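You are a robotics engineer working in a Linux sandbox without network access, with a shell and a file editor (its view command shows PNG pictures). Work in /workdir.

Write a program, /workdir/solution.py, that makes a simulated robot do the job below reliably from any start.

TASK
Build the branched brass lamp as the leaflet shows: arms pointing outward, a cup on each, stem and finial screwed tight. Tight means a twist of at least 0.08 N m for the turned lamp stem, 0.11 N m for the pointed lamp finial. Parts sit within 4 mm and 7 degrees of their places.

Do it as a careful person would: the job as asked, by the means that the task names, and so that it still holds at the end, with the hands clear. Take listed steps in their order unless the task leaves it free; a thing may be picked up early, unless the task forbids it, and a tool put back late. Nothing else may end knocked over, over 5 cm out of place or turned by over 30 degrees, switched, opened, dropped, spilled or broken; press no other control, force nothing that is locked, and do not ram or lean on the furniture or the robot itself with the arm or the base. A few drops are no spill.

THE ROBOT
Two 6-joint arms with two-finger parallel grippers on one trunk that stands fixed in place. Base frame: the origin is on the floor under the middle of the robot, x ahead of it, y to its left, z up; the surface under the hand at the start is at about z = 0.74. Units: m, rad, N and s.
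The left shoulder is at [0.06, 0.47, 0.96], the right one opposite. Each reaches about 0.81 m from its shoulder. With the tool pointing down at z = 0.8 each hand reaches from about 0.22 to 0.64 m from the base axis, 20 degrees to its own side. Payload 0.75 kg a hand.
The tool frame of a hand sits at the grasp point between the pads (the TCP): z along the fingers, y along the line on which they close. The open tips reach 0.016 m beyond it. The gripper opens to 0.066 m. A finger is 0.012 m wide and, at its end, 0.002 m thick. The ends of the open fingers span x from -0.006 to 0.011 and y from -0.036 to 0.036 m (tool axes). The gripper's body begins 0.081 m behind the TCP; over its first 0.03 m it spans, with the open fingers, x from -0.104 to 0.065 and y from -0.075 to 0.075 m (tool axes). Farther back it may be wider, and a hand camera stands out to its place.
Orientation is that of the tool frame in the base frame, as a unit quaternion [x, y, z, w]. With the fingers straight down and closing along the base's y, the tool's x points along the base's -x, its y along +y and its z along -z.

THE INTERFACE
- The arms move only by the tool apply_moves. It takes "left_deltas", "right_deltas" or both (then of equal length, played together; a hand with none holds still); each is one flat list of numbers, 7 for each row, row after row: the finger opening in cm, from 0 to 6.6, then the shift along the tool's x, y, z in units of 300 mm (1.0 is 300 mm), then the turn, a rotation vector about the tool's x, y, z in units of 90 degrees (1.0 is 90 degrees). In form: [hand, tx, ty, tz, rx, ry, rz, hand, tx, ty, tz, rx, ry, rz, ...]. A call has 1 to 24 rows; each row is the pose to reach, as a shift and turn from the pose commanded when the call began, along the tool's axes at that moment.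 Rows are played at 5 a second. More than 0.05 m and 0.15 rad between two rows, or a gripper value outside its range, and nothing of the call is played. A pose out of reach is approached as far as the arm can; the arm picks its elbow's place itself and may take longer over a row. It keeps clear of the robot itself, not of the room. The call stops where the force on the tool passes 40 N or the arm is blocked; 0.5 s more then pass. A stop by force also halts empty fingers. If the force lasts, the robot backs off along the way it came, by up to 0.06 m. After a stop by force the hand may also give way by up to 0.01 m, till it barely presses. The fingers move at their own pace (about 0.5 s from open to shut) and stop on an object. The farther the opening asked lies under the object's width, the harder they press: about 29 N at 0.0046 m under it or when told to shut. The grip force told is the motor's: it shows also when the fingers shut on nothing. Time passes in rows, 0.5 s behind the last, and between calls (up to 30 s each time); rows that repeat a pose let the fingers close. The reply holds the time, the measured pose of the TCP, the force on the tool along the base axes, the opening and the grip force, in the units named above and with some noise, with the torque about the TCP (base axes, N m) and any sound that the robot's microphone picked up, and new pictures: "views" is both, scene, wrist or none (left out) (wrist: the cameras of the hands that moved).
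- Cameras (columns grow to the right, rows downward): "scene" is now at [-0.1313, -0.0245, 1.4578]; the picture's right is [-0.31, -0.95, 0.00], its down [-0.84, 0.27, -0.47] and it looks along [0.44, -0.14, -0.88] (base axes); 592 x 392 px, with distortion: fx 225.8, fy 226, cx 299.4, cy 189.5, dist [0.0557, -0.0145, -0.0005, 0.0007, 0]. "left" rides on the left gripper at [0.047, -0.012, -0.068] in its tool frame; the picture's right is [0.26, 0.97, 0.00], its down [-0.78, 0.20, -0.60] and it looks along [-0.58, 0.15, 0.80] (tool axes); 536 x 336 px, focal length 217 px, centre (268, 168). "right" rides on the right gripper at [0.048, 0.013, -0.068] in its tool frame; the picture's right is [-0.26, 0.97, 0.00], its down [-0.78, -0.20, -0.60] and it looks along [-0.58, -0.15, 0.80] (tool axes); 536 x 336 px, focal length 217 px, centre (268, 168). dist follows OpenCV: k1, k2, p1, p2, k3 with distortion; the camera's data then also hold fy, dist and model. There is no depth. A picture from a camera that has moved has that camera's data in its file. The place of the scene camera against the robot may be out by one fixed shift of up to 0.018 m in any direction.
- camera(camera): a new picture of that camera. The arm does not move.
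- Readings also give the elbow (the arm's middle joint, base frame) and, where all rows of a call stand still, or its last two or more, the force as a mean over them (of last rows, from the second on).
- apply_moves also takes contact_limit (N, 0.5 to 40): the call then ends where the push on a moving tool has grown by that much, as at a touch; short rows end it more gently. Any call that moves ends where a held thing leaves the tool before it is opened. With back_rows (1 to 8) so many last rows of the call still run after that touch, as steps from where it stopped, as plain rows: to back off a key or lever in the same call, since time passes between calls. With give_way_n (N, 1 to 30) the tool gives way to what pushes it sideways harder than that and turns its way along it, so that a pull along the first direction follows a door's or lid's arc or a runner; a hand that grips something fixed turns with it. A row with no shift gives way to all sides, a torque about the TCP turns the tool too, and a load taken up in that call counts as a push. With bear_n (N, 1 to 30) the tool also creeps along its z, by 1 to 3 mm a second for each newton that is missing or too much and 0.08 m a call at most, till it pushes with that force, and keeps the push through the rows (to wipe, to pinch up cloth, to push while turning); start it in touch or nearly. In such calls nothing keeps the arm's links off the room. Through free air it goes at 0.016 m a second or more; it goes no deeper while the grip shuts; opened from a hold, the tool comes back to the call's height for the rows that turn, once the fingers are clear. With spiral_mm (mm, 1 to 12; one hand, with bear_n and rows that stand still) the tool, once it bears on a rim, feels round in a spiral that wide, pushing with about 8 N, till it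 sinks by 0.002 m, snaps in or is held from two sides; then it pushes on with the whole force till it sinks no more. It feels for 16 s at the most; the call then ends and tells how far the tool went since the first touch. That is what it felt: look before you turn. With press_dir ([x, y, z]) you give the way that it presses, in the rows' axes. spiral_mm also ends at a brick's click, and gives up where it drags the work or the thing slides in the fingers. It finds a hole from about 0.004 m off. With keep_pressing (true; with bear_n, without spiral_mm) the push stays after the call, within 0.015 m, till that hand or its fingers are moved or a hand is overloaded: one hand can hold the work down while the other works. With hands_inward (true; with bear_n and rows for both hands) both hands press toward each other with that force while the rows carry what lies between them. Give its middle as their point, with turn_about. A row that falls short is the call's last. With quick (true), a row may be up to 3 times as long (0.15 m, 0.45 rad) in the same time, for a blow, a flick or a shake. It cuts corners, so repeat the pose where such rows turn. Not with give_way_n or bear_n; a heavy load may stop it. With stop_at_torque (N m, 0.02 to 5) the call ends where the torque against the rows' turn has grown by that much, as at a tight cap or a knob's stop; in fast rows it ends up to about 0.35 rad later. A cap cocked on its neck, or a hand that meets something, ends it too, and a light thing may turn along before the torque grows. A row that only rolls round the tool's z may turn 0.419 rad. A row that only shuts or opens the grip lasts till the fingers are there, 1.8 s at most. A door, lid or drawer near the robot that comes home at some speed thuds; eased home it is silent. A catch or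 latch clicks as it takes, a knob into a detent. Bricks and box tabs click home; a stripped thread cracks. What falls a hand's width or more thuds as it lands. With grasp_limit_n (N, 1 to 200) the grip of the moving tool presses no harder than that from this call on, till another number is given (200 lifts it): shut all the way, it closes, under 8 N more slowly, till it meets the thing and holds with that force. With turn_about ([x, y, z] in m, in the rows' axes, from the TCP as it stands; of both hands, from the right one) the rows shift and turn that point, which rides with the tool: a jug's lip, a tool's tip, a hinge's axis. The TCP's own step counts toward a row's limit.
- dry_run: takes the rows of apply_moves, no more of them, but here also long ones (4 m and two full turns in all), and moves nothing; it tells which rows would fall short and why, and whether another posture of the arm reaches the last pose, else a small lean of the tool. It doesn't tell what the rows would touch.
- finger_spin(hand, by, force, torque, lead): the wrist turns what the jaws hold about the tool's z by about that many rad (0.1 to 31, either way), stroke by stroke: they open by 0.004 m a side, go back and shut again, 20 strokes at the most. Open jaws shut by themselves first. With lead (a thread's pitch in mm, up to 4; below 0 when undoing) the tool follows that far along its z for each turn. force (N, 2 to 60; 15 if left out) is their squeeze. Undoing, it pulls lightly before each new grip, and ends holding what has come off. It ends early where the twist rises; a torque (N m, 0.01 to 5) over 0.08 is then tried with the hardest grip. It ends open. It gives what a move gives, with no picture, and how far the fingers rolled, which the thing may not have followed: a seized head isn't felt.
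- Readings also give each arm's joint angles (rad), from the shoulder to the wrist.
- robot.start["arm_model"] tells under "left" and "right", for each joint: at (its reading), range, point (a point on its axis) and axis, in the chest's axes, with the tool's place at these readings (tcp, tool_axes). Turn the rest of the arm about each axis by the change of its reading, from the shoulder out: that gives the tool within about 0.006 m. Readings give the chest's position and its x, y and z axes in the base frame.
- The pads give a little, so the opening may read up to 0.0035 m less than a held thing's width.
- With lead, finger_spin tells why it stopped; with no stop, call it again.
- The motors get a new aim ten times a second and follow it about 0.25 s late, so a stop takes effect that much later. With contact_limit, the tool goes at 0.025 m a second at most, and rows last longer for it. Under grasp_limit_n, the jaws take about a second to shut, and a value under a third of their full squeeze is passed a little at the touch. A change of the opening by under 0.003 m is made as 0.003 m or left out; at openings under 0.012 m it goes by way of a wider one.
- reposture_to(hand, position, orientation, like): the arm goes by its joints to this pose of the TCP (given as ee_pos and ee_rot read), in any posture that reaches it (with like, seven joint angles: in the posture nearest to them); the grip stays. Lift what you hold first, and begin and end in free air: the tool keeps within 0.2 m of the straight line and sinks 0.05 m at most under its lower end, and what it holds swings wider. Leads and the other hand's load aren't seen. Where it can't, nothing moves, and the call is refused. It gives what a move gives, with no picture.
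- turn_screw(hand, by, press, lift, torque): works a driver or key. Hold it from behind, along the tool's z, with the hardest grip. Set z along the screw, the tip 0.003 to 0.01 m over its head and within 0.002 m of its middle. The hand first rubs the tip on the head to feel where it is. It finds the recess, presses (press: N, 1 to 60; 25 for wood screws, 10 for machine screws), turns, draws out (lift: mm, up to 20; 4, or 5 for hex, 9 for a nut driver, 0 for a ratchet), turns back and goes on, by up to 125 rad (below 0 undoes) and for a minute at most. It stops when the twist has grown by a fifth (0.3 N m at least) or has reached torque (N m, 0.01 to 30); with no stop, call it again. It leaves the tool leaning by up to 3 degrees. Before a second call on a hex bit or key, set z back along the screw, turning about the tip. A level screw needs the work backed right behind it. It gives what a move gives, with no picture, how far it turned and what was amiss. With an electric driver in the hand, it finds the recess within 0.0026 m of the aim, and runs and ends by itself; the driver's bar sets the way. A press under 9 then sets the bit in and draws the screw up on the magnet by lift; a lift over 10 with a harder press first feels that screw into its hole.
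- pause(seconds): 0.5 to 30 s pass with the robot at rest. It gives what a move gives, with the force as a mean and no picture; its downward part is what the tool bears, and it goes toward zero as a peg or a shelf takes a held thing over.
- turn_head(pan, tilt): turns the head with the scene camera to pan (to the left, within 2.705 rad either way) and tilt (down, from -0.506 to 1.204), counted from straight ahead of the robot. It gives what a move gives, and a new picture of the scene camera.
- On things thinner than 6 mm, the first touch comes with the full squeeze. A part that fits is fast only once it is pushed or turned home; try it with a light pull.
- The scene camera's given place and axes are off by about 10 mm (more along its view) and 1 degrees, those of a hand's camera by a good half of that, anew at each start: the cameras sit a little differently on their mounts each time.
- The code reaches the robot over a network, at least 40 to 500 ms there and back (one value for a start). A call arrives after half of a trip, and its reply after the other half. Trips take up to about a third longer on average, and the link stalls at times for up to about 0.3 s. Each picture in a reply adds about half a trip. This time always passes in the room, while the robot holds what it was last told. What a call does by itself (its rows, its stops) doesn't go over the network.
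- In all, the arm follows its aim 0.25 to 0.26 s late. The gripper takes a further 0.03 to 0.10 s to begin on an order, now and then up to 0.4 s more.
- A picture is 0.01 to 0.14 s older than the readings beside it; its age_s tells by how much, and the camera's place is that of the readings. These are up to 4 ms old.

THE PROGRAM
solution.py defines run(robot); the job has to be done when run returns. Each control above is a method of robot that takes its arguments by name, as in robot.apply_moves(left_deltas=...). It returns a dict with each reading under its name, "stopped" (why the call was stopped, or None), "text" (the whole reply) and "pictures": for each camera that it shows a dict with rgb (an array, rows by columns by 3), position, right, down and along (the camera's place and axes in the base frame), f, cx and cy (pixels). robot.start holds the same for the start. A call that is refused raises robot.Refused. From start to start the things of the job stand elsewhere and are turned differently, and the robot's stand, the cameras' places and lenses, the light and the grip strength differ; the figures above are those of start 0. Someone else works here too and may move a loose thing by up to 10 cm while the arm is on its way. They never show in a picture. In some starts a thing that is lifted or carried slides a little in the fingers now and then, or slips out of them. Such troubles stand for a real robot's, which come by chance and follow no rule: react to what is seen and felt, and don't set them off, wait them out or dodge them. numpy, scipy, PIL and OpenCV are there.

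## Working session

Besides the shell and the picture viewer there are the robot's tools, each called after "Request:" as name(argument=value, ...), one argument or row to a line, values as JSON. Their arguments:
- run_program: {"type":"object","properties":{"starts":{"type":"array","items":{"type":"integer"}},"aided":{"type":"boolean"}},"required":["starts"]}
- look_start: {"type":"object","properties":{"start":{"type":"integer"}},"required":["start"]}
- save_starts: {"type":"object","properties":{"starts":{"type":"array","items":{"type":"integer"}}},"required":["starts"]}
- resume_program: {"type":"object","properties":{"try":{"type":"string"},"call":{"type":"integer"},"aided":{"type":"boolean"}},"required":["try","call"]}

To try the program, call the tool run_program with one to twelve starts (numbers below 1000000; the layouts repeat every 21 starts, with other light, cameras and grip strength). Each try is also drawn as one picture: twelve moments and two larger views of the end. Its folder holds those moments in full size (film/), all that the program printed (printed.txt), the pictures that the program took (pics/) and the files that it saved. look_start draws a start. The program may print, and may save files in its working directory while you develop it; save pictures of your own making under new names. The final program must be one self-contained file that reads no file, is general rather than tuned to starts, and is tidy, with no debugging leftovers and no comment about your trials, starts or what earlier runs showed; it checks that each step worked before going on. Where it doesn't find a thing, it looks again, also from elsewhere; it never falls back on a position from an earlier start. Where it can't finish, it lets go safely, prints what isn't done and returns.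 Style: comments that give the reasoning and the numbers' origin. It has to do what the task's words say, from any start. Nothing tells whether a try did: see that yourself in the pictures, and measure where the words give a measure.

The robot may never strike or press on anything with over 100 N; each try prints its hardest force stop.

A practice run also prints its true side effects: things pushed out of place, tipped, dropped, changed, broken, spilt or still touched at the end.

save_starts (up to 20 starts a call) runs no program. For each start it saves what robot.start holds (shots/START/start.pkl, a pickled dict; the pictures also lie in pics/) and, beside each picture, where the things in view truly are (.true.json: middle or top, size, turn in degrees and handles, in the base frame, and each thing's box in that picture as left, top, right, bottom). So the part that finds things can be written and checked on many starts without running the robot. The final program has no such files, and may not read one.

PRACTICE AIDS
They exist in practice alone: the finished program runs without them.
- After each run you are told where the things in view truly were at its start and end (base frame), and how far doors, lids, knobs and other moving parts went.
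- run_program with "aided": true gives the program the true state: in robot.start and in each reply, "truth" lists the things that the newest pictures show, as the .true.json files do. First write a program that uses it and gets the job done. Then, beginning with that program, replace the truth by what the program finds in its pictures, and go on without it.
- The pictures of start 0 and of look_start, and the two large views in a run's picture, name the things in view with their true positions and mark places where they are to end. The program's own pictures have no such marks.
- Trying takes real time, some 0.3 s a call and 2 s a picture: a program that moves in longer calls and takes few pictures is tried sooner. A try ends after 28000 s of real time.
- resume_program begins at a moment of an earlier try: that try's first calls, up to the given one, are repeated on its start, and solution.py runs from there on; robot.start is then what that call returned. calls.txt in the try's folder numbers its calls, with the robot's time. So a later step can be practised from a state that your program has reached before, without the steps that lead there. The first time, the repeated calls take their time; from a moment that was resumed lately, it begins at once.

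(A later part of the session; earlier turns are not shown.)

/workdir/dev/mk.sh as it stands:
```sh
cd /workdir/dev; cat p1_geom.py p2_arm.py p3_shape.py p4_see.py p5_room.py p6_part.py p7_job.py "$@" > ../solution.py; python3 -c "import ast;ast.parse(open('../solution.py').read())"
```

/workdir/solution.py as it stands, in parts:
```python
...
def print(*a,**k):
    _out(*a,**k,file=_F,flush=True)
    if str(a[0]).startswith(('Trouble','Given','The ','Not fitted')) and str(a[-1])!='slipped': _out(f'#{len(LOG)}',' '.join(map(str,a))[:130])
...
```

```bash
cd /workdir/dev; sh mk.sh; python3 - <<'E'
import ast,re,collections
src=open('/workdir/solution.py').read(); t=ast.parse(src)
uses=collections.Counter()
for n in ast.walk(t):
    if isinstance(n,ast.Name) and isinstance(n.ctx,ast.Load): uses[n.id]+=1
    if isinstance(n,ast.Attribute) and isinstance(n.ctx,ast.Load): uses[n.attr]+=1
for n in ast.walk(t):
    if isinstance(n,(ast.FunctionDef,ast.ClassDef)) and not uses[n.name] and not n.name.startswith('__'): print('unused def',n.name,n.lineno)
    if isinstance(n,ast.Name) and isinstance(n.ctx,ast.Store) and not uses[n.id] and n.id!='_': print('unused name',n.id,n.lineno)
    if isinstance(n,ast.Attribute) and isinstance(n.ctx,ast.Store) and not uses[n.attr]: print('unused attr',n.attr,n.lineno)
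    if isinstance(n,ast.FunctionDef):
        loc={m.id for m in ast.walk(n) if isinstance(m,ast.Name) and isinstance(m.ctx,ast.Load)}
        for a in n.args.args:
            if a.arg not in loc and a.arg!='self': print('unused arg',n.name,a.arg)
        for m in ast.walk(n):
            if isinstance(m,ast.Name) and isinstance(m.ctx,ast.Store) and m.id not in loc and m.id!='_': print('unused local',n.name,m.id)
L=src.split('\n'); print(len(L),'lines; >120:',sum(len(l)>120 for l in L),'>132:',sum(len(l)>132 for l in L),'max',max(map(len,L)))
E
cat p1_geom.py p3_shape.py
```

```text
unused name TRAY_FLOOR 434
1955 lines; >120: 74 >132: 14 max 153
import cv2
import numpy as np
from scipy.interpolate import CubicSpline
from scipy.spatial import cKDTree
from scipy.spatial.transform import Rotation

# ----------------------------------------------------------------------------
# Poses: 4 x 4 matrices, in metres and radians
# ----------------------------------------------------------------------------

MM = 0.001
DEG = np.pi / 180
UP = np.array([0.0, 0.0, 1.0])
FINGERS_DOWN = np.diag([-1.0, 1.0, -1.0])


def turn(vector):
    return Rotation.from_rotvec(vector).as_matrix()


def turn_y(angle):
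    c, s = np.cos(angle), np.sin(angle)
    return np.array([[c, 0, s], [0, 1, 0], [-s, 0, c]])


def turn_z(angle):
    c, s = np.cos(angle), np.sin(angle)
    return np.array([[c, -s, 0], [s, c, 0], [0, 0, 1]])


def turn_of(matrix):
    return Rotation.from_matrix(matrix).as_rotvec()


def pose(place=(0, 0, 0), axes=np.eye(3)):
    T = np.eye(4)
    T[:3, :3], T[:3, 3] = axes, place
    return T


def inverse(T):
    return pose(-T[:3, :3].T @ T[:3, 3], T[:3, :3].T)


def carry(T, points):
    return np.asarray(points) @ T[:3, :3].T + T[:3, 3]


def twist(six):
    return pose(six[:3], turn(six[3:]))


def untwist(T):
    return np.r_[T[:3, 3], turn_of(T[:3, :3])]


def unit(v):
    return v / np.maximum(np.linalg.norm(v, axis=-1, keepdims=True), 1e-12)


def wrap(angle, period=2 * np.pi):
    return (angle + period / 2) % period - period / 2


def bearing(v):
    return np.arctan2(v[1], v[0])


def heading(angle):
    return np.array([np.cos(angle), np.sin(angle), 0.0])


def raised(T, height):
    return pose(UP * height) @ T


def upright(place, yaw):
    return pose(place, turn_z(yaw))


def hand_pose(place, yaw, lean=0.0, toward=None):
    """The fingers point down, the camera looks along yaw, and the tips swing by lean to `toward`."""
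    swing = turn(np.cross(heading(yaw if toward is None else toward), UP) * lean)
    return pose(place, swing @ turn_z(yaw) @ FINGERS_DOWN)


# ----------------------------------------------------------------------------
# Kinematics: the link lengths and joint ranges are those of the robot's arm model
# ----------------------------------------------------------------------------

SHOULDER = {"left": np.array([0.06, 0.47, 0.96]), "right": np.array([0.06, -0.47, 0.96])}
SENSE = {"left": -1.0, "right": 1.0}  # the left arm counts its three rolls the other way
UPPER_ARM = np.array([0.05955, 0.0, 0.3])
FOREARM = 0.3
WRIST_TO_TCP = 0.1997
JOINT_LOW = np.array([-3.054, -1.815, 0.035, -3.054, -1.832, -3.054])
JOINT_HIGH = np.array([3.054, 1.221, 3.106, 3.054, 2.199, 3.054])


def forward(side, q):
    s = SENSE[side]
    upper = turn_z(s * q[0]) @ turn_y(q[1])
    fore = upper @ turn_y(q[2])
    tool = fore @ turn_z(s * q[3]) @ turn_y(q[4]) @ turn_z(s * q[5])
    return pose(SHOULDER[side] + upper @ UPPER_ARM + fore[:, 2] * FOREARM + tool[:, 2] * WRIST_TO_TCP, tool)


def backward(side, T):
    """The joint angles for a pose, with the elbow up; None beyond the arm's length."""
    s = SENSE[side]
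    wrist = T[:3, 3] - T[:3, 2] * WRIST_TO_TCP - SHOULDER[side]
    upper, crook = np.linalg.norm(UPPER_ARM), np.arctan2(UPPER_ARM[0], UPPER_ARM[2])
    cosine = (wrist @ wrist - upper**2 - FOREARM**2) / (2 * upper * FOREARM)
    if abs(cosine) > 1:
        return None
    bend = np.arccos(cosine)
    pitch = (np.arctan2(np.hypot(*wrist[:2]), wrist[2])
             - np.arctan2(FOREARM * np.sin(bend), upper + FOREARM * cosine))
    W = (turn_z(bearing(wrist)) @ turn_y(pitch + bend)).T @ T[:3, :3]
    return np.array([s * bearing(wrist), pitch - crook, bend + crook, s * np.arctan2(W[1, 2], W[0, 2]),
                     np.arccos(np.clip(W[2, 2], -1, 1)), s * np.arctan2(W[2, 1], -W[2, 0])])


def jacobian(side, q):
    """How the tool moves along and about its own axes for each joint."""
    back = inverse(forward(side, q))
    return np.array([untwist(back @ forward(side, q + 1e-6 * e)) / 1e-6 for e in np.eye(6)]).T


def read_joints(reply, side):
    """The joint readings come rounded to 1 mrad; the pose reading, rounded to 0.1 mm, refines them."""
    q = np.delete(reply[side + "_joint angles"], 2)
    told = pose(reply[side + "_ee_pos"], Rotation.from_quat(reply[side + "_ee_rot"]).as_matrix())
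    weight = np.repeat([1 / 1e-4, 1 / 7e-4], 3)
    A = np.vstack([jacobian(side, q) * weight[:, None], np.eye(6) / 4e-4])
    b = np.r_[untwist(inverse(forward(side, q)) @ told) * weight, np.zeros(6)]
    return q + np.linalg.lstsq(A, b, rcond=None)[0]



# ----------------------------------------------------------------------------
# Shapes: stacks of rings. All sizes are in mm, measured in close pictures of the things.
# ----------------------------------------------------------------------------

def turned(profile, corners=40, at=(0, 0), phase=0.0):
    """Rings round an upright axis, one for each (radius, height) of the profile."""
    r, z = np.array(profile, float).T[:, :, None]
    a = phase + np.arange(corners) * 2 * np.pi / corners
    return np.stack([at[0] + r * np.cos(a), at[1] + r * np.sin(a), z + 0 * a], -1)


def squared(profile, at=(0, 0), phase=0.0):
    return turned(np.array(profile) * [2**0.5, 1], 4, at, phase + np.pi / 4)


def block(*levels):
    """One rectangular ring for each (x from, x to, y from, y to, height)."""
    return np.array([[(x0, y0, z), (x1, y0, z), (x1, y1, z), (x0, y1, z)] for x0, x1, y0, y1, z in levels], float)


class Shape:
    """A solid of stacked rings, each stack closed at both ends. `plain` stacks hide things but draw no edges.
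    `period` is the turn about z after which it looks the same (0: round); `tint` is its colour."""

    def __init__(self, *stacks, plain=(), period=2 * np.pi, tint="brass"):
        self.period, self.tint = period, tint
        self.round = period < 90 * DEG  # as good as round, for the job
        self.stacks = [rings * MM for rings in (*stacks, *plain)]
        faces, edges, sides = [], [], []
        for number, rings in enumerate(self.stacks):
            rings = np.array([rings[0] * 0 + rings[0].mean(0), *rings, rings[-1] * 0 + rings[-1].mean(0)])
            following = np.roll(rings, -1, 1)
            quads = np.stack([rings[:-1], following[:-1], following[1:], rings[1:]], 2)
            index = sum(map(len, faces)) + np.arange(quads[..., 0, 0].size).reshape(quads.shape[:2])
            faces.append(quads.reshape(-1, 4, 3))
            if number < len(stacks):
                edges += [quads[:, :, 1:3].reshape(-1, 2, 3), quads[1:, :, :2].reshape(-1, 2, 3)]
                sides += [np.c_[index.ravel(), np.roll(index, -1, 1).ravel()], np.c_[index[:-1].ravel(), index[1:].ravel()]]
        self.faces, self.edges, self.sides = map(np.concatenate, (faces, edges, sides))
        area = np.cross(self.faces[:, 2] - self.faces[:, 0], self.faces[:, 3] - self.faces[:, 1]) / 2
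        self.normals = unit(area)
        self.creased = self.normals[self.sides].prod(1).sum(1) < np.cos(50 * DEG)

        # Points spread evenly over the surface stand for the solid where clearances are judged.
        size = np.linalg.norm(area, axis=1)
        chance = np.random.default_rng(0)
        count = int(np.clip(size.sum() / (4 * MM) ** 2, 300, 3000))
        a, b, c, d = self.faces[chance.choice(len(size), count, p=size / size.sum())].transpose(1, 0, 2)
        u, v = chance.random((2, count, 1))
        self.cloud = (a + (b - a) * u) * (1 - v) + (d + (c - d) * u) * v
        self.marks = self.cloud[:1]  # a few of them, each as far as can be from those before
        while len(self.marks) < 48:
            self.marks = np.r_[self.marks, [self.cloud[cKDTree(self.marks).query(self.cloud)[0].argmax()]]]
        self.low, self.high = self.faces.min((0, 1)), self.faces.max((0, 1))
        self.middle = (self.low + self.high) / 2
        self.radius = np.linalg.norm(self.faces - self.middle, axis=2).max()

    def facing(self, eye):
        return ((eye - self.faces[:, 0]) * self.normals).sum(1) > 0

    def contour(self, eye, spacing):
        """Points `spacing` rad apart on the silhouette and on the creases that face the eye:
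        their places, the edges' directions, the ways out of the solid, and which are silhouette."""
        front = self.facing(eye)[self.sides]
        rim = front[:, 0] != front[:, 1]
        drawn = np.flatnonzero(rim | (self.creased & front.all(1)))
        a, b = self.edges[drawn].transpose(1, 0, 2)
        length = np.linalg.norm(unit(a - eye) - unit(b - eye), axis=1)
        end = np.cumsum(length)
        at = np.arange(spacing / 2, length.sum(), spacing)
        k = np.searchsorted(end, at)
        points = b[k] + (a - b)[k] * ((end[k] - at) / length[k])[:, None]
        return points, (b - a)[k], self.normals[self.sides[drawn[k]]].sum(1), rim[drawn[k]]

    def hides(self, eye, points):
        """Which points lie over 1.2 mm behind one of the faces."""
        rays, far = unit(points - eye), np.linalg.norm(points - eye, axis=1) - 1.2 * MM
        hidden = np.linalg.norm(np.cross(rays, self.middle - eye), axis=1) < self.radius
        if hidden.any():
            quads = self.faces[self.facing(eye)] - eye
            a, b, c = np.concatenate([quads[:, :3], quads[:, [0, 2, 3]]]).transpose(1, 0, 2)
            walls = np.cross(b, a), np.cross(c, b), np.cross(a, c)
            volume = (walls[0] * c).sum(1)
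            u, v, w = (rays[hidden] @ wall.T for wall in walls)
            inside = (u > 0) & (v > 0) & (w > 0) & (volume > 1e-14)
            hidden[hidden] = (inside & ((u + v + w) * far[hidden, None] > volume)).any(1)
        return hidden


TABLE = 0.74
TRAY_FLOOR = 5 * MM
SOCKET_RADIUS = 22 * MM
HUB_TOP = 76 * MM
PIN = np.array([64, 0, 20]) * MM  # where a cup sits on an arm
SHOULDER_HEIGHT = 67 * MM  # of the stem, where the dish sits
DISH_HEIGHT = 22 * MM


def foot_shape():
    sockets = [squared([(7.55, 52), (7.55, 75.8), (4.2, 75.8), (4.2, 56)], SOCKET_RADIUS / MM * heading(a), a)
               for a in np.arange(3) * 120 * DEG]
    return Shape(turned([(64, 0), (64, 5)], 60), turned([(14.5, 54), (14.5, 76)]),
                 turned([(3.85, 70), (3.85, 86), (2.85, 87)], 20), *sockets,
                 plain=[turned([(50, 4), (28, 24), (10, 42), (10, 55)], 20)], period=120 * DEG)


def arm_shape():
    """The origin is on the tenon's axis under the collar, and x points to the pin."""
    line = np.array([(-0.2, 4), (6, 11.75), (15, 14.15), (25, 11.65), (35, 3.95), (48, -0.45), (58.4, 2.15), (64.2, 9), (64, 14)])
    way = np.r_[0, np.cumsum(np.linalg.norm(np.diff(line, axis=0), axis=1))]
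    curve, at = CubicSpline(way, line), np.linspace(0, way[-1], 22)
    (x, z), (dx, dz) = curve(at).T, unit(curve(at, 1)).T
    section = np.array([(4.85, 4.15), (4.25, 4.75), (-4.25, 4.75), (-4.85, 4.15)])
    bar = np.stack([np.c_[x + out * dz, y + 0 * x, z - out * dx] for out, y in np.r_[section, -section]], 1)
    return Shape(bar, squared([(3, -19), (3.9, -18), (3.9, 0), (5.7, 0), (5.7, 8)]),
                 turned([(5, 12.5), (13, 17), (13, 20), (3.8, 20), (3.8, 29), (2.8, 30)], 32, (64, 0)))


def cup_shape():
    """The bowl has twelve flutes."""
    rings = turned([(13.2, 0), (13.3, 2.5), (9.7, 7.85), (10.8, 11.7), (21.3, 18.1), (24.4, 30), (22.6, 30), (20.5, 23),
                    (16, 17), (8, 13)], 24)
    rings[4:8, :, :2] *= 1 + 0.025 * (-1) ** np.arange(24)[:, None]
    return Shape(rings, period=30 * DEG)


def dish_shape():
    rings = turned([(12, 0), (34.9, 4.8), (40, 13.8), (38, 13.8), (34.2, 7.2), (10.7, 3.8), (10.7, 21.3), (10, 22),
                    (4.3, 22), (4.3, 8)], 60)
    spouts = np.exp(-(wrap(np.arange(60) * 5 * 2 * np.pi / 60) / 0.96) ** 2)
    rings[2:4, :, :2] *= 1 + 3 / 40 * spouts[:, None]
    return Shape(rings, period=72 * DEG)


def tray_shape(half_width, *rails):
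    """220 long, with a wall 4 thick and 12 high, and corners of radius 14."""
    a = np.add.outer(np.arange(4), np.linspace(0, 1, 5)).ravel() * np.pi / 2
    corners = np.repeat([(1, 1), (-1, 1), (-1, -1), (1, -1)], 5, 0) * [110 - 14, half_width - 14]
    rings = [np.c_[corners + (14 - inset) * np.c_[np.cos(a), np.sin(a)], z + 0 * a]
             for inset, z in ((0.5, 0), (0, 12), (3.8, 12), (4.3, 5))]
    rails = [block((x0, x1, -75, 75, 5), (x0, x1, -75, 75, top)) for x0, x1, top in rails]
    return Shape(np.array(rings), *rails, tint="wood")


def finger_pair(width, *levels):
    """A stack for each finger in the tool frame; the levels' y counts outward from the pad."""
    return [block(*[(x0, x1, *sorted([side * (width / MM / 2 + y0), side * (width / MM / 2 + y1)]), z) for x0, x1, y0, y1, z in levels])
            for side in (1, -1)]


FINGER_TIP, FINGER_WAIST = (-2.2, 7.8, 0, 1.8, 15.8), (-14.5, 16, 3.4, 16.9, -20)


def fingers_shape(width):
    """The fingertips' edges show well; farther back the fingers only hide things."""
    roots = finger_pair(width, (-30, 26, 6, 36, -62), (-27, 22, 4, 22, -40), FINGER_WAIST)
    return Shape(*finger_pair(width, FINGER_WAIST, FINGER_TIP), plain=roots, tint="dark")


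FOOT, ARM, CUP, DISH = foot_shape(), arm_shape(), cup_shape(), dish_shape()
STEM = Shape(turned([(12.3, 0), (12.4, 3), (6.9, 18.1), (12.25, 25.9), (12.5, 40.6), (12.2, 44.7), (6.9, 51.6), (7.4, 58.4),
                     (12.3, 64), (12.5, 67), (3.85, 67), (3.85, 99), (2.85, 100)]), period=0)
FINIAL = Shape(turned([(11.3, 0), (11.3, 3.1), (6.1, 16.25), (11.3, 20.9), (11.5, 32.7), (5.9, 43), (0.9, 54)]), period=0)
ARM_TRAY = tray_shape(100, (-7, 15, 27), (46, 58, 22))
STEM_TRAY = tray_shape(85)
```

```bash
cd /workdir/dev; cat p5_room.py; sed -n '1,/^class Part/p' p6_part.py; which black ruff yapf autopep8 flake8 pyflakes
```

```text
# ----------------------------------------------------------------------------
# Keeping clear of things
# ----------------------------------------------------------------------------

def box(x0, x1, y0, y1, z0, z1):
    return block((x0, x1, y0, y1, z0), (x0, x1, y0, y1, z1))


def hand_boxes(width):
    """The hand as tapering boxes in the tool frame, each given by the rectangles at its two ends.
    Those behind the fingers have 5 mm to spare, since an error in the hand's tilt tells most there."""
    return np.array([*finger_pair(width, FINGER_WAIST, FINGER_TIP),
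                     *finger_pair(width, (-27, 21, 3, 22, -70), (-21, 19, 3, 20, -20)),
                     box(-27, 27, -80, 80, -95, -66),  # the rail that the fingers run on
                     box(22, 73, -45, 45, -130, -57),  # the camera
                     box(-109, 50, -55, 55, -140, -87),  # the motor and its bracket
                     box(-55, 55, -55, 55, -250, -140)]) * MM  # the wrist


class Room:
    """Distances from a hand, and what it holds, to the table and to a cloud of points."""
    FAR = 30 * MM

    def __init__(self, cloud, width, held=None):
        self.cloud = cloud
        self.bodies = [(np.eye(4), hand_boxes(width))]
        if held is not None:
            self.bodies.append((held.local, box(*np.c_[held.shape.low, held.shape.high].ravel())[None]))

    def at(self, T):
        gap = self.FAR
        for local, boxes in self.bodies:
            U, corners = T @ local, boxes.reshape(-1, 3)
            lowest = carry(U, corners)[:, 2].min()
            if lowest < TABLE - 3 * MM:
                return lowest - TABLE
            points = carry(inverse(U), self.cloud[self.cloud[:, 2] > lowest - self.FAR])
            points = points[((points > corners.min(0) - self.FAR) & (points < corners.max(0) + self.FAR)).all(1)]
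            gap = min(gap, lowest - TABLE)
            for (low, high), (next_low, next_high) in zip(boxes[:, 0, ::2], boxes[:, 1, ::2]):
                near = points[(points[:, 2] > low[2] - gap) & (points[:, 2] < next_low[2] + gap)]
                along = np.clip((near[:, 2:] - low[2]) / (next_low[2] - low[2]), 0, 1)
                outside = np.maximum(low + along * (next_low - low) * [1, 1, 0] - near, near - next_high + (1 - along) * (next_high - high) * [1, 1, 0])
                apart = np.linalg.norm(np.maximum(outside, 0), axis=1) + np.minimum(outside.max(1), 0)
                gap = apart.min(initial=gap)
        return gap


def drawn_in(arm, T):
    """The pose, brought toward the shoulder as far as the arm needs."""
    inward = unit((SHOULDER[arm.side] - T[:3, 3]) * [1, 1, 0])
    for distance in np.arange(0, 0.25, 0.01):
        if arm.reaches(pose(inward * distance) @ T, bend=0.4):
            return pose(inward * distance) @ T
    return T


def best_route(arm, goal, room):
    """The shortest of a few routes (straight, over the top, round by the shoulder's side) that keeps clear."""
    start, best = arm.pose, None
    routes = [[goal]]
    for height in max(start[2, 3], goal[2, 3]) + np.array([0, 0.03, 0.06, 0.1, 0.15]):
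        first, last = (drawn_in(arm, raised(T, height - T[2, 3])) for T in (start, goal))
        aside = pose((first + last)[:3, 3] / 2 + 0.1 * unit((SHOULDER[arm.side] - last[:3, 3]) * [1, 1, 0]), first[:3, :3])
        routes += [[first, last, goal], [first, aside, last, goal]]
    # The arm cuts corners and sags by some mm, so a route should be 20 mm clear, or as clear as its ends.
    ends = room.at(start), room.at(goal)
    for route in routes if ends[1] > -3 * MM else ():
        try:
            path = [forward(arm.side, q + arm.offset) for a, b in zip([start] + route, route) for q in arm.line(a, b, 15 * MM)]
        except Trouble:
            continue
        away = [np.linalg.norm(np.array(path)[:, :3, 3] - T[:3, 3], axis=1) for T in (start, goal)]
        wanted = np.minimum(20 * MM, np.minimum(ends[0] + 0.3 * away[0], ends[1] + 0.3 * away[1]))
        gaps = np.array([room.at(T) for T in path])
        cost = len(path) + 8 * max(0, (wanted - gaps).max()) / MM
        if gaps.min() > min(5 * MM, *ends) - 1.5 * MM and (best is None or cost < best[0]):
            best = cost, route
            if (wanted - gaps).max() < MM:
                break
    if best is None:
        raise Trouble(f"the {arm.side} hand has no free way to {np.round(goal[:3, 3], 3)}")
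    return best[1]


# ----------------------------------------------------------------------------
# The parts, and the ways to hold them
# ----------------------------------------------------------------------------

class Grip:
    """`hand` is the hand's pose on the part, which is `width` wide at `anchor`, the point between the pads.
    The fingers come on with `opening`. A grip that `seats` is fit for the last millimetre; others only move the part.
    If the part has flat sides there, `flat` is their normal. The less sure a grip is, the higher its `cost`."""

    def __init__(self, hand, anchor, width, opening, seats, flat, cost):
        self.hand, self.anchor, self.width, self.opening = hand, anchor, width * MM, opening * MM
        self.seats, self.flat, self.cost = seats, flat, cost


def grips(anchor, width, pad, leans, spins=(0,), seats=True, flat=None, openings=None, cost=0):
    """Grips that bring the anchor to `pad` in the tool frame (mm). The hand looks along each of `spins` and leans by
    each of `leans` about the line on which it closes (degrees). Wide open fingers hide less from the camera;
    narrow ones fit in between things."""
    anchor, pad = np.array(anchor) * MM, np.array(pad) * MM
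    return [Grip(hand_pose(anchor, spin * DEG, lean * DEG) @ pose(-pad), anchor, width, opening, seats, flat, cost + 3 * (opening < 66))
            for opening in openings or (66, width + 12) for lean in leans for spin in spins]


def pinches(T, x, z, slope, width, square=False, cost=0):
    """Level grips from above across a slim stretch of a part that lies at T. The stretch is at (x, 0, z) in the part
    and runs `slope` degrees down from its x. Where there is no room beside it, the very fingertips have to do."""
    anchor, axes = np.array([x, 0, z]) * MM, turn([0, slope * DEG, 0])
    along, *across = (T[:3, :3] @ axes).T
    found = []
    for way in [along, -along] if abs(along[2]) < 0.8 else [*across, *-np.array(across)] * square:
        for lean in both_ways(0, 15, 30, 45, 60):
            for pad, more in ((11, 5), (15, 25)):
                hand = inverse(T) @ hand_pose(carry(T, anchor), bearing(way), lean * DEG) @ pose(np.array([-2.5, 0, -pad]) * MM)
                flat = axes[:, abs(hand[:3, 1] @ axes).argmax()] if square else None
                found.append(Grip(hand, anchor, width, width + 11, False, flat, cost + more))
    return found


def both_ways(*angles):
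    return list(dict.fromkeys(sign * angle for angle in angles for sign in (1, -1)))


ALL_ROUND = range(0, 360, 15)
SLIGHT, STEEP = both_ways(0, 6, 12, 20, 30), both_ways(45, 60, 75, 90, 105)

# The fingertips reach 6 mm past the pad's point and are 10 wide; their lowest corner has to stay 3 mm over the hub.
FOOT_GRIPS = [grip for lean in both_ways(0, 8, 15, 22, 30, 40) for grip in grips(
    (0, 0, 79 + 6 * np.cos(lean * DEG) + 5 * np.sin(abs(lean) * DEG)), 7.7, (2.5, 0, 10), [lean], ALL_ROUND, openings=[66])]
LAMP_GRIPS = grips((0, 0, 111), 25, (0, 0, 5), both_ways(0, 12, 25, 40, 60, 75), ALL_ROUND, openings=[50])
STEM_GRIPS = grips((0, 0, 35), 25, (0, 0, 5), SLIGHT) + grips((0, 0, 35), 25, (2.5, 0, 10), STEEP, seats=False)
FINIAL_GRIPS = grips((0, 0, 27), 23, (0, 0, 2), SLIGHT) + grips((0, 0, 27), 23, (2.5, 0, 11), STEEP, seats=False)
DISH_GRIPS = grips((0, 0, 16), 21.5, (0, 0, 9), SLIGHT)
CUP_GRIPS = (grips((0, 0, 29), 48, (2, 0, 7), SLIGHT) + grips((0, 0, 27), 48, (2, 0, 9), STEEP[:6], seats=False)
             + grips((0, 0, 2), 26.5, (2.5, 0, 10), both_ways(135, 180), seats=False, openings=[40]))  # one that is upside down
ARM_GRIPS = (
    # By its flat sides, with the camera over the pin and so away from the stem.
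    grips((20, 0, 13), 10, (0, 0, 8), both_ways(0, 15, 30, 45), [180], flat=np.array([0, 1, 0]))
    # One that lies on its side is taken across its disc. The hand leans one way to take it and the other way
    # to seat it, which sets it upright; at the seat the camera is then on top, and sees the socket.
    # The pictures say little about how it hangs in this grip, so it jams more easily.
    + grips((64, 0, 18.5), 26, (2.5, 0, 10), (-20, -35, -43, -50, -57, -65), (90, -90), cost=45))
# Where the parts are slim, for pinches. An arm's tenon is far from its weight, and easily levered out of the fingertips.
STEM_WAISTS, FINIAL_WAISTS, CUP_WAISTS = [(0, 35, 90, 25), (0, 53, 90, 14)], [(0, 27, 90, 23)], [(0, 8, 90, 19.5)]
ARM_WAISTS = [(30, 7.9, 38, 10, True), (15, 14.1, 0, 10, True), (48, -0.4, 0, 10, True), (64, 18.5, 90, 26), (0, -8, 90, 8, True, 400)]


def tray_grips(side):
    """By the wall that faces the shoulder, where no part stands near."""
    return grips((-5, side, 10), 4, (2.5, 0, 13), both_ways(0, 8, 15, 22, 30, 40), (0, 180), openings=[20])


class Part(Thing):which: no black in (/usr/local/sbin:/usr/local/bin:/usr/sbin:/usr/bin:/sbin:/bin)
which: no ruff in (/usr/local/sbin:/usr/local/bin:/usr/sbin:/usr/bin:/sbin:/bin)
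which: no yapf in (/usr/local/sbin:/usr/local/bin:/usr/sbin:/usr/bin:/sbin:/bin)
which: no autopep8 in (/usr/local/sbin:/usr/local/bin:/usr/sbin:/usr/bin:/sbin:/bin)
which: no flake8 in (/usr/local/sbin:/usr/local/bin:/usr/sbin:/usr/bin:/sbin:/bin)
which: no pyflakes in (/usr/local/sbin:/usr/local/bin:/usr/sbin:/usr/bin:/sbin:/bin)
```

```bash
cd /workdir/dev; mkdir -p bak9; cp p*.py bak9/; awk 'length>120{print FILENAME":"FNR":"$0}' p*.py | sed 's/_[a-z]*\.py//'
```

```text
p2:124:            last, command = commands[-1] if commands else self.command, q + way * TRAIL + (self.sag(q) if self.load else 0)
p2:127:            n = int(max(np.linalg.norm(step[:3]) / 0.045, np.linalg.norm(step[3:]) / 0.14, abs(command - last).max() / 0.2)) + 1
p2:163:            stopped = self.follow(self.line(self.pose, start, 15 * MM) + [q + away * f**1.5 for f in (*np.linspace(1, 0, 12), 0)])
p2:175:        stopped = self.apply([untwist(back @ forward(self.side, self.command + step * min(k / n, 1))) for k in range(1, n + 2)])["stopped"]
p3:40:                sides += [np.c_[index.ravel(), np.roll(index, -1, 1).ravel()], np.c_[index[:-1].ravel(), index[1:].ravel()]]
p3:111:    line = np.array([(-0.2, 4), (6, 11.75), (15, 14.15), (25, 11.65), (35, 3.95), (48, -0.45), (58.4, 2.15), (64.2, 9), (64, 14)])
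p3:149:    return [block(*[(x0, x1, *sorted([side * (width / MM / 2 + y0), side * (width / MM / 2 + y1)]), z) for x0, x1, y0, y1, z in levels])
p3:163:STEM = Shape(turned([(12.3, 0), (12.4, 3), (6.9, 18.1), (12.25, 25.9), (12.5, 40.6), (12.2, 44.7), (6.9, 51.6), (7.4, 58.4),
p3:165:FINIAL = Shape(turned([(11.3, 0), (11.3, 3.1), (6.1, 16.25), (11.3, 20.9), (11.5, 32.7), (5.9, 43), (0.9, 54)]), period=0)
p4:8:    """The picture with its grain smoothed away, and sharpened if the lens is soft. That shows at the darkest things' edges:
p4:9:    smoothed by 0.7 pixels they are 2.3 times as steep as smoothed by 2 with a sharp lens, and 1.65 times with a blur of a pixel."""
p4:11:        return cv2.dilate(np.hypot(*(cv2.Sobel(image.mean(2), cv2.CV_32F, *order) for order in ((1, 0), (0, 1)))), np.ones((3, 3)))
p4:38:        across = [np.linalg.norm(dx * float(np.cos(a)) + dy * float(np.sin(a)), axis=2) for a in np.arange(8) * np.pi / 8]
p4:70:            values = cv2.remap(image, grid.reshape(len(grid), -1, 2), None, cv2.INTER_LINEAR, borderMode=cv2.BORDER_REPLICATE)
p4:179:    """A fit that isn't sure is tried again. The foot, a cup or the dish matches fairly at any turn, so other turns are tried too."""
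p4:206:    """For each pose in the camera's frame, by how much more of the shape's colour lies on it than on the table round it:
p4:214:    (inside, seen), (outside, _) = map(coloured, (shape.marks, wider[cKDTree(shape.cloud * [1, 1, 0]).query(wider)[0] > 8 * MM][:40]))
p4:249:    """Poses in the room, within 0.2 m of the middle, short of x = farthest and turned any way, at which the shape lies on
p4:250:    stray brass in all views and covers it: random ones round the likeliest spots, of which the best climb to their peaks."""
p4:272:    poses[:, :3, 3] = chance.choice(spots, len(poses)) - placed(chance.choice(shape.cloud, (len(poses), 1)), poses)[:, 0]
p4:291:            moves = chance.normal(size=(300, 6)) * np.repeat([2 * MM, 6 * DEG], 3) * scale * finer * [1, 1, 1, 1, 1, not shape.round]
p4:387:            moves[:, node.slots[0]] = moves[:, node.slots[1]] = adjoint(node.pose) @ jacobian(node.side, node.reading + node.offset)
p4:460:                    picture, np.eye(4), others * (thing.parent is not arm)).support(carry(fit.T, thing.shape.cloud)).mean() > 0.4):
p4:465:            if step @ np.linalg.solve(doubt + turned_by + np.linalg.inv(fit.weight + np.linalg.inv(4 * doubt)), step) < 6**2:
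p4:479:        apart = [(other.shape, inverse(camera) @ other.pose) for other in self.known() if other is not thing and not other.rides_on(thing)]
p4:487:            wide = along_own_axes(U, spread(5, 0, 0, 7) + np.diag(unsure * [0, 0, 0, 1, 1, 0]) + np.outer(sight, sight) * unsure[2])
p4:492:        fit, T = max(fits, key=lambda found: found[0].match * found[0].count / (found[0].count + 20), default=(None, None))
p5:45:                outside = np.maximum(low + along * (next_low - low) * [1, 1, 0] - near, near - next_high + (1 - along) * (next_high - high) * [1, 1, 0])
p5:66:        aside = pose((first + last)[:3, 3] / 2 + 0.1 * unit((SHOULDER[arm.side] - last[:3, 3]) * [1, 1, 0]), first[:3, :3])
p5:72:            path = [forward(arm.side, q + arm.offset) for a, b in zip([start] + route, route) for q in arm.line(a, b, 15 * MM)]
p6:22:    return [Grip(hand_pose(anchor, spin * DEG, lean * DEG) @ pose(-pad), anchor, width, opening, seats, flat, cost + 3 * (opening < 66))
p6:35:                hand = inverse(T) @ hand_pose(carry(T, anchor), bearing(way), lean * DEG) @ pose(np.array([-2.5, 0, -pad]) * MM)
p6:50:    (0, 0, 79 + 6 * np.cos(lean * DEG) + 5 * np.sin(abs(lean) * DEG)), 7.7, (2.5, 0, 10), [lean], ALL_ROUND, openings=[66])]
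p6:56:             + grips((0, 0, 2), 26.5, (2.5, 0, 10), both_ways(135, 180), seats=False, openings=[40]))  # one that is upside down
p6:64:# Where the parts are slim, for pinches. An arm's tenon is far from its weight, and easily levered out of the fingertips.
p6:66:ARM_WAISTS = [(30, 7.9, 38, 10, True), (15, 14.1, 0, 10, True), (48, -0.4, 0, 10, True), (64, 18.5, 90, 26), (0, -8, 90, 8, True, 400)]
p6:104:        return self.parent is self.base and np.hypot(*self.astray[:2]) < 3 * MM and self.astray[2] < height and self.askew < 5.5 * DEG
p6:124:    """Costs are counted in degrees of lean, with steep ones weighing more. The hand can't point up or close up and down."""
p6:130:    """Of a part's poses, the best for a hand that sits on it at `hand` and comes from `rise` above: (cost, pose) or None.
p7:33:        self.stem = Part("stem", STEM, STEM_GRIPS, STEM_WAISTS, self.foot, pose(UP * HUB_TOP), 11, 7.5, standing_or_lying, tight=0.08)
p7:36:        self.finial = Part("finial", FINIAL, FINIAL_GRIPS, FINIAL_WAISTS, self.stem, pose(UP * (SHOULDER_HEIGHT + DISH_HEIGHT)),
p7:38:        # The socket that a leaning hand reaches best is filled last, so that it is free for setting a fallen arm upright.
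p7:39:        # An arm stands on tenon and bar, pitched by 16 degrees, or lies on its side; let go askew, it tips onto its side.
p7:41:        self.branches = [Part(f"arm {k + 1}", ARM, ARM_GRIPS, ARM_WAISTS, self.foot, upright(SOCKET_RADIUS * heading(a) + UP * HUB_TOP, a),
p7:43:        self.cups = [Part(f"cup {k + 1}", CUP, CUP_GRIPS, CUP_WAISTS, branch, pose(PIN), 10, 6.5, [(0, 0, 0), (0, 63, 0), (0, 90, 0)])
p7:46:        self.arm_tray, self.stem_tray = Part("arm tray", ARM_TRAY, tray_grips(98)), Part("stem tray", STEM_TRAY, tray_grips(-83))
p7:68:        return np.concatenate([np.c_[PLATFORM_EDGE - s, y, PLATFORM_TOP + 0 * s], np.c_[PLATFORM_EDGE + 0 * s, y, PLATFORM_TOP - s],
p7:70:                               *[carry(thing.pose, thing.shape.cloud) for thing in self.scene.known() if thing not in but]])
p7:119:            for aside, lean in [(aside * DEG, lean * DEG) for aside in (0, 20, -20) for lean in (10, 20, 30, 40)] + [(0, 40 * DEG)]:
p7:120:                T = hand_pose([0, 0, 0], yaw + aside + SENSE[arm.side] * 15 * DEG, lean)  # the cameras squint outward by 15 degrees
p7:129:        """Seeks the foot or a tray within 0.22 m. Trays lie within 48 degrees of straight; the foot is the same every 120."""
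p7:142:        for yaw, more in ((outward / 3, 0), (outward, 0.03), (0, 0.1), (outward + 0.7, 0), (outward - 0.7, 0), (outward, 0.12)):
p7:166:                    found = self.sightings(part, spot)[:2] + found[:1]  # at the pictures' edge its place shows, but not how it lies
p7:193:        """A view of the middle, with the known things near there checked; what fell may have knocked loose ones aside."""
p7:199:            if apart < 0.2 and not self.scene.check(arm, picture, thing, knocked) and thing not in self.parts and apart < 0.12:
p7:209:        under = next((tray for tray in self.trays if (abs(carry(inverse(tray.pose), middle)) < tray.shape.high)[:2].all()), None)
p7:250:        """Those of the ways (cost, arm, grip) by which the part can be taken at T: (cost, arm, grip, the hand on the part)."""
p7:251:        cloud, firm, found = self.cloud(part), self.cloud(part, *[each for each in self.parts if each not in self.done]), []
p7:255:            best = best_pose(arm, grip.hand, part.turns(T), LIFT + 15 * MM, Room(cloud, grip.opening), Room(firm, grip.opening))
p7:278:        return [part.seat] + [other.seat for other in self.branches if part in self.branches and other is not part and not any(
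p7:279:            each.known and np.linalg.norm(each.place - (self.foot.pose @ other.seat)[:3, 3]) < 15 * MM for each in self.branches)]
p7:293:            ways = [way for way in ways if way[1:3] not in [each[1:] for each in onward] and stance(T @ way[3]) < np.inf]
p7:296:            likely = sorted(takings, key=lambda taking: taking[0] + min(stance(T @ taking[3]) for T in part.turns(pose(axes=rest))))
p7:305:        """The best of the takings, as an ending with the seat that it leads to. Where none does so at a fair cost, the part
p7:316:        return [upright([*spot, TABLE], yaw * DEG) @ T for spot in spots for yaw in ([0] if part.shape.round and rest[2, 2] == 1 else range(0, 360, 30))]
p7:421:        goals = (upright([max(min(x, 0.47), x - 0.25 * by), y + by, TABLE], 3 * DEG) for by in np.arange(0.02, 0.35, 0.01))
p7:443:        if not self.slide(tray, pose([np.clip(0.505 - home[0, 3], 0, 0.012), -SENSE[self.trays[tray].side] * 0.012, 0]) @ home):
p7:512:            self.scene.put(part, part.base, part.pose if part.tight else raised(part.pose, -part.astray[2]), spread(1.5, 3, 2, 3))
p7:527:        aside, room = high[:3, 1] * SENSE[arm.side] * (part.shape.radius + 20 * MM) * (-1.15 if wide else 1), self.room(arm)
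p7:554:        """Lowers the held part to a height over its seat, and tells whether it got there. Friction alone reads up to 4 N
p7:555:        and holds the hand back by up to 4 mm; more of either, or a part that swings in the fingers, means that it is blocked."""
p7:567:        """Turns the part in strokes of nearly a whole turn, each from a fresh, centred grip. The longer thread takes eight."""
p7:624:        """Looks at the whole lamp, which shows heights better than a close look from above. Gives the parts seen in their seats."""
p7:632:        """Looks the lamp over from both sides. A part counts as fitted if a picture shows it, or what it carries, in its seat."""
```

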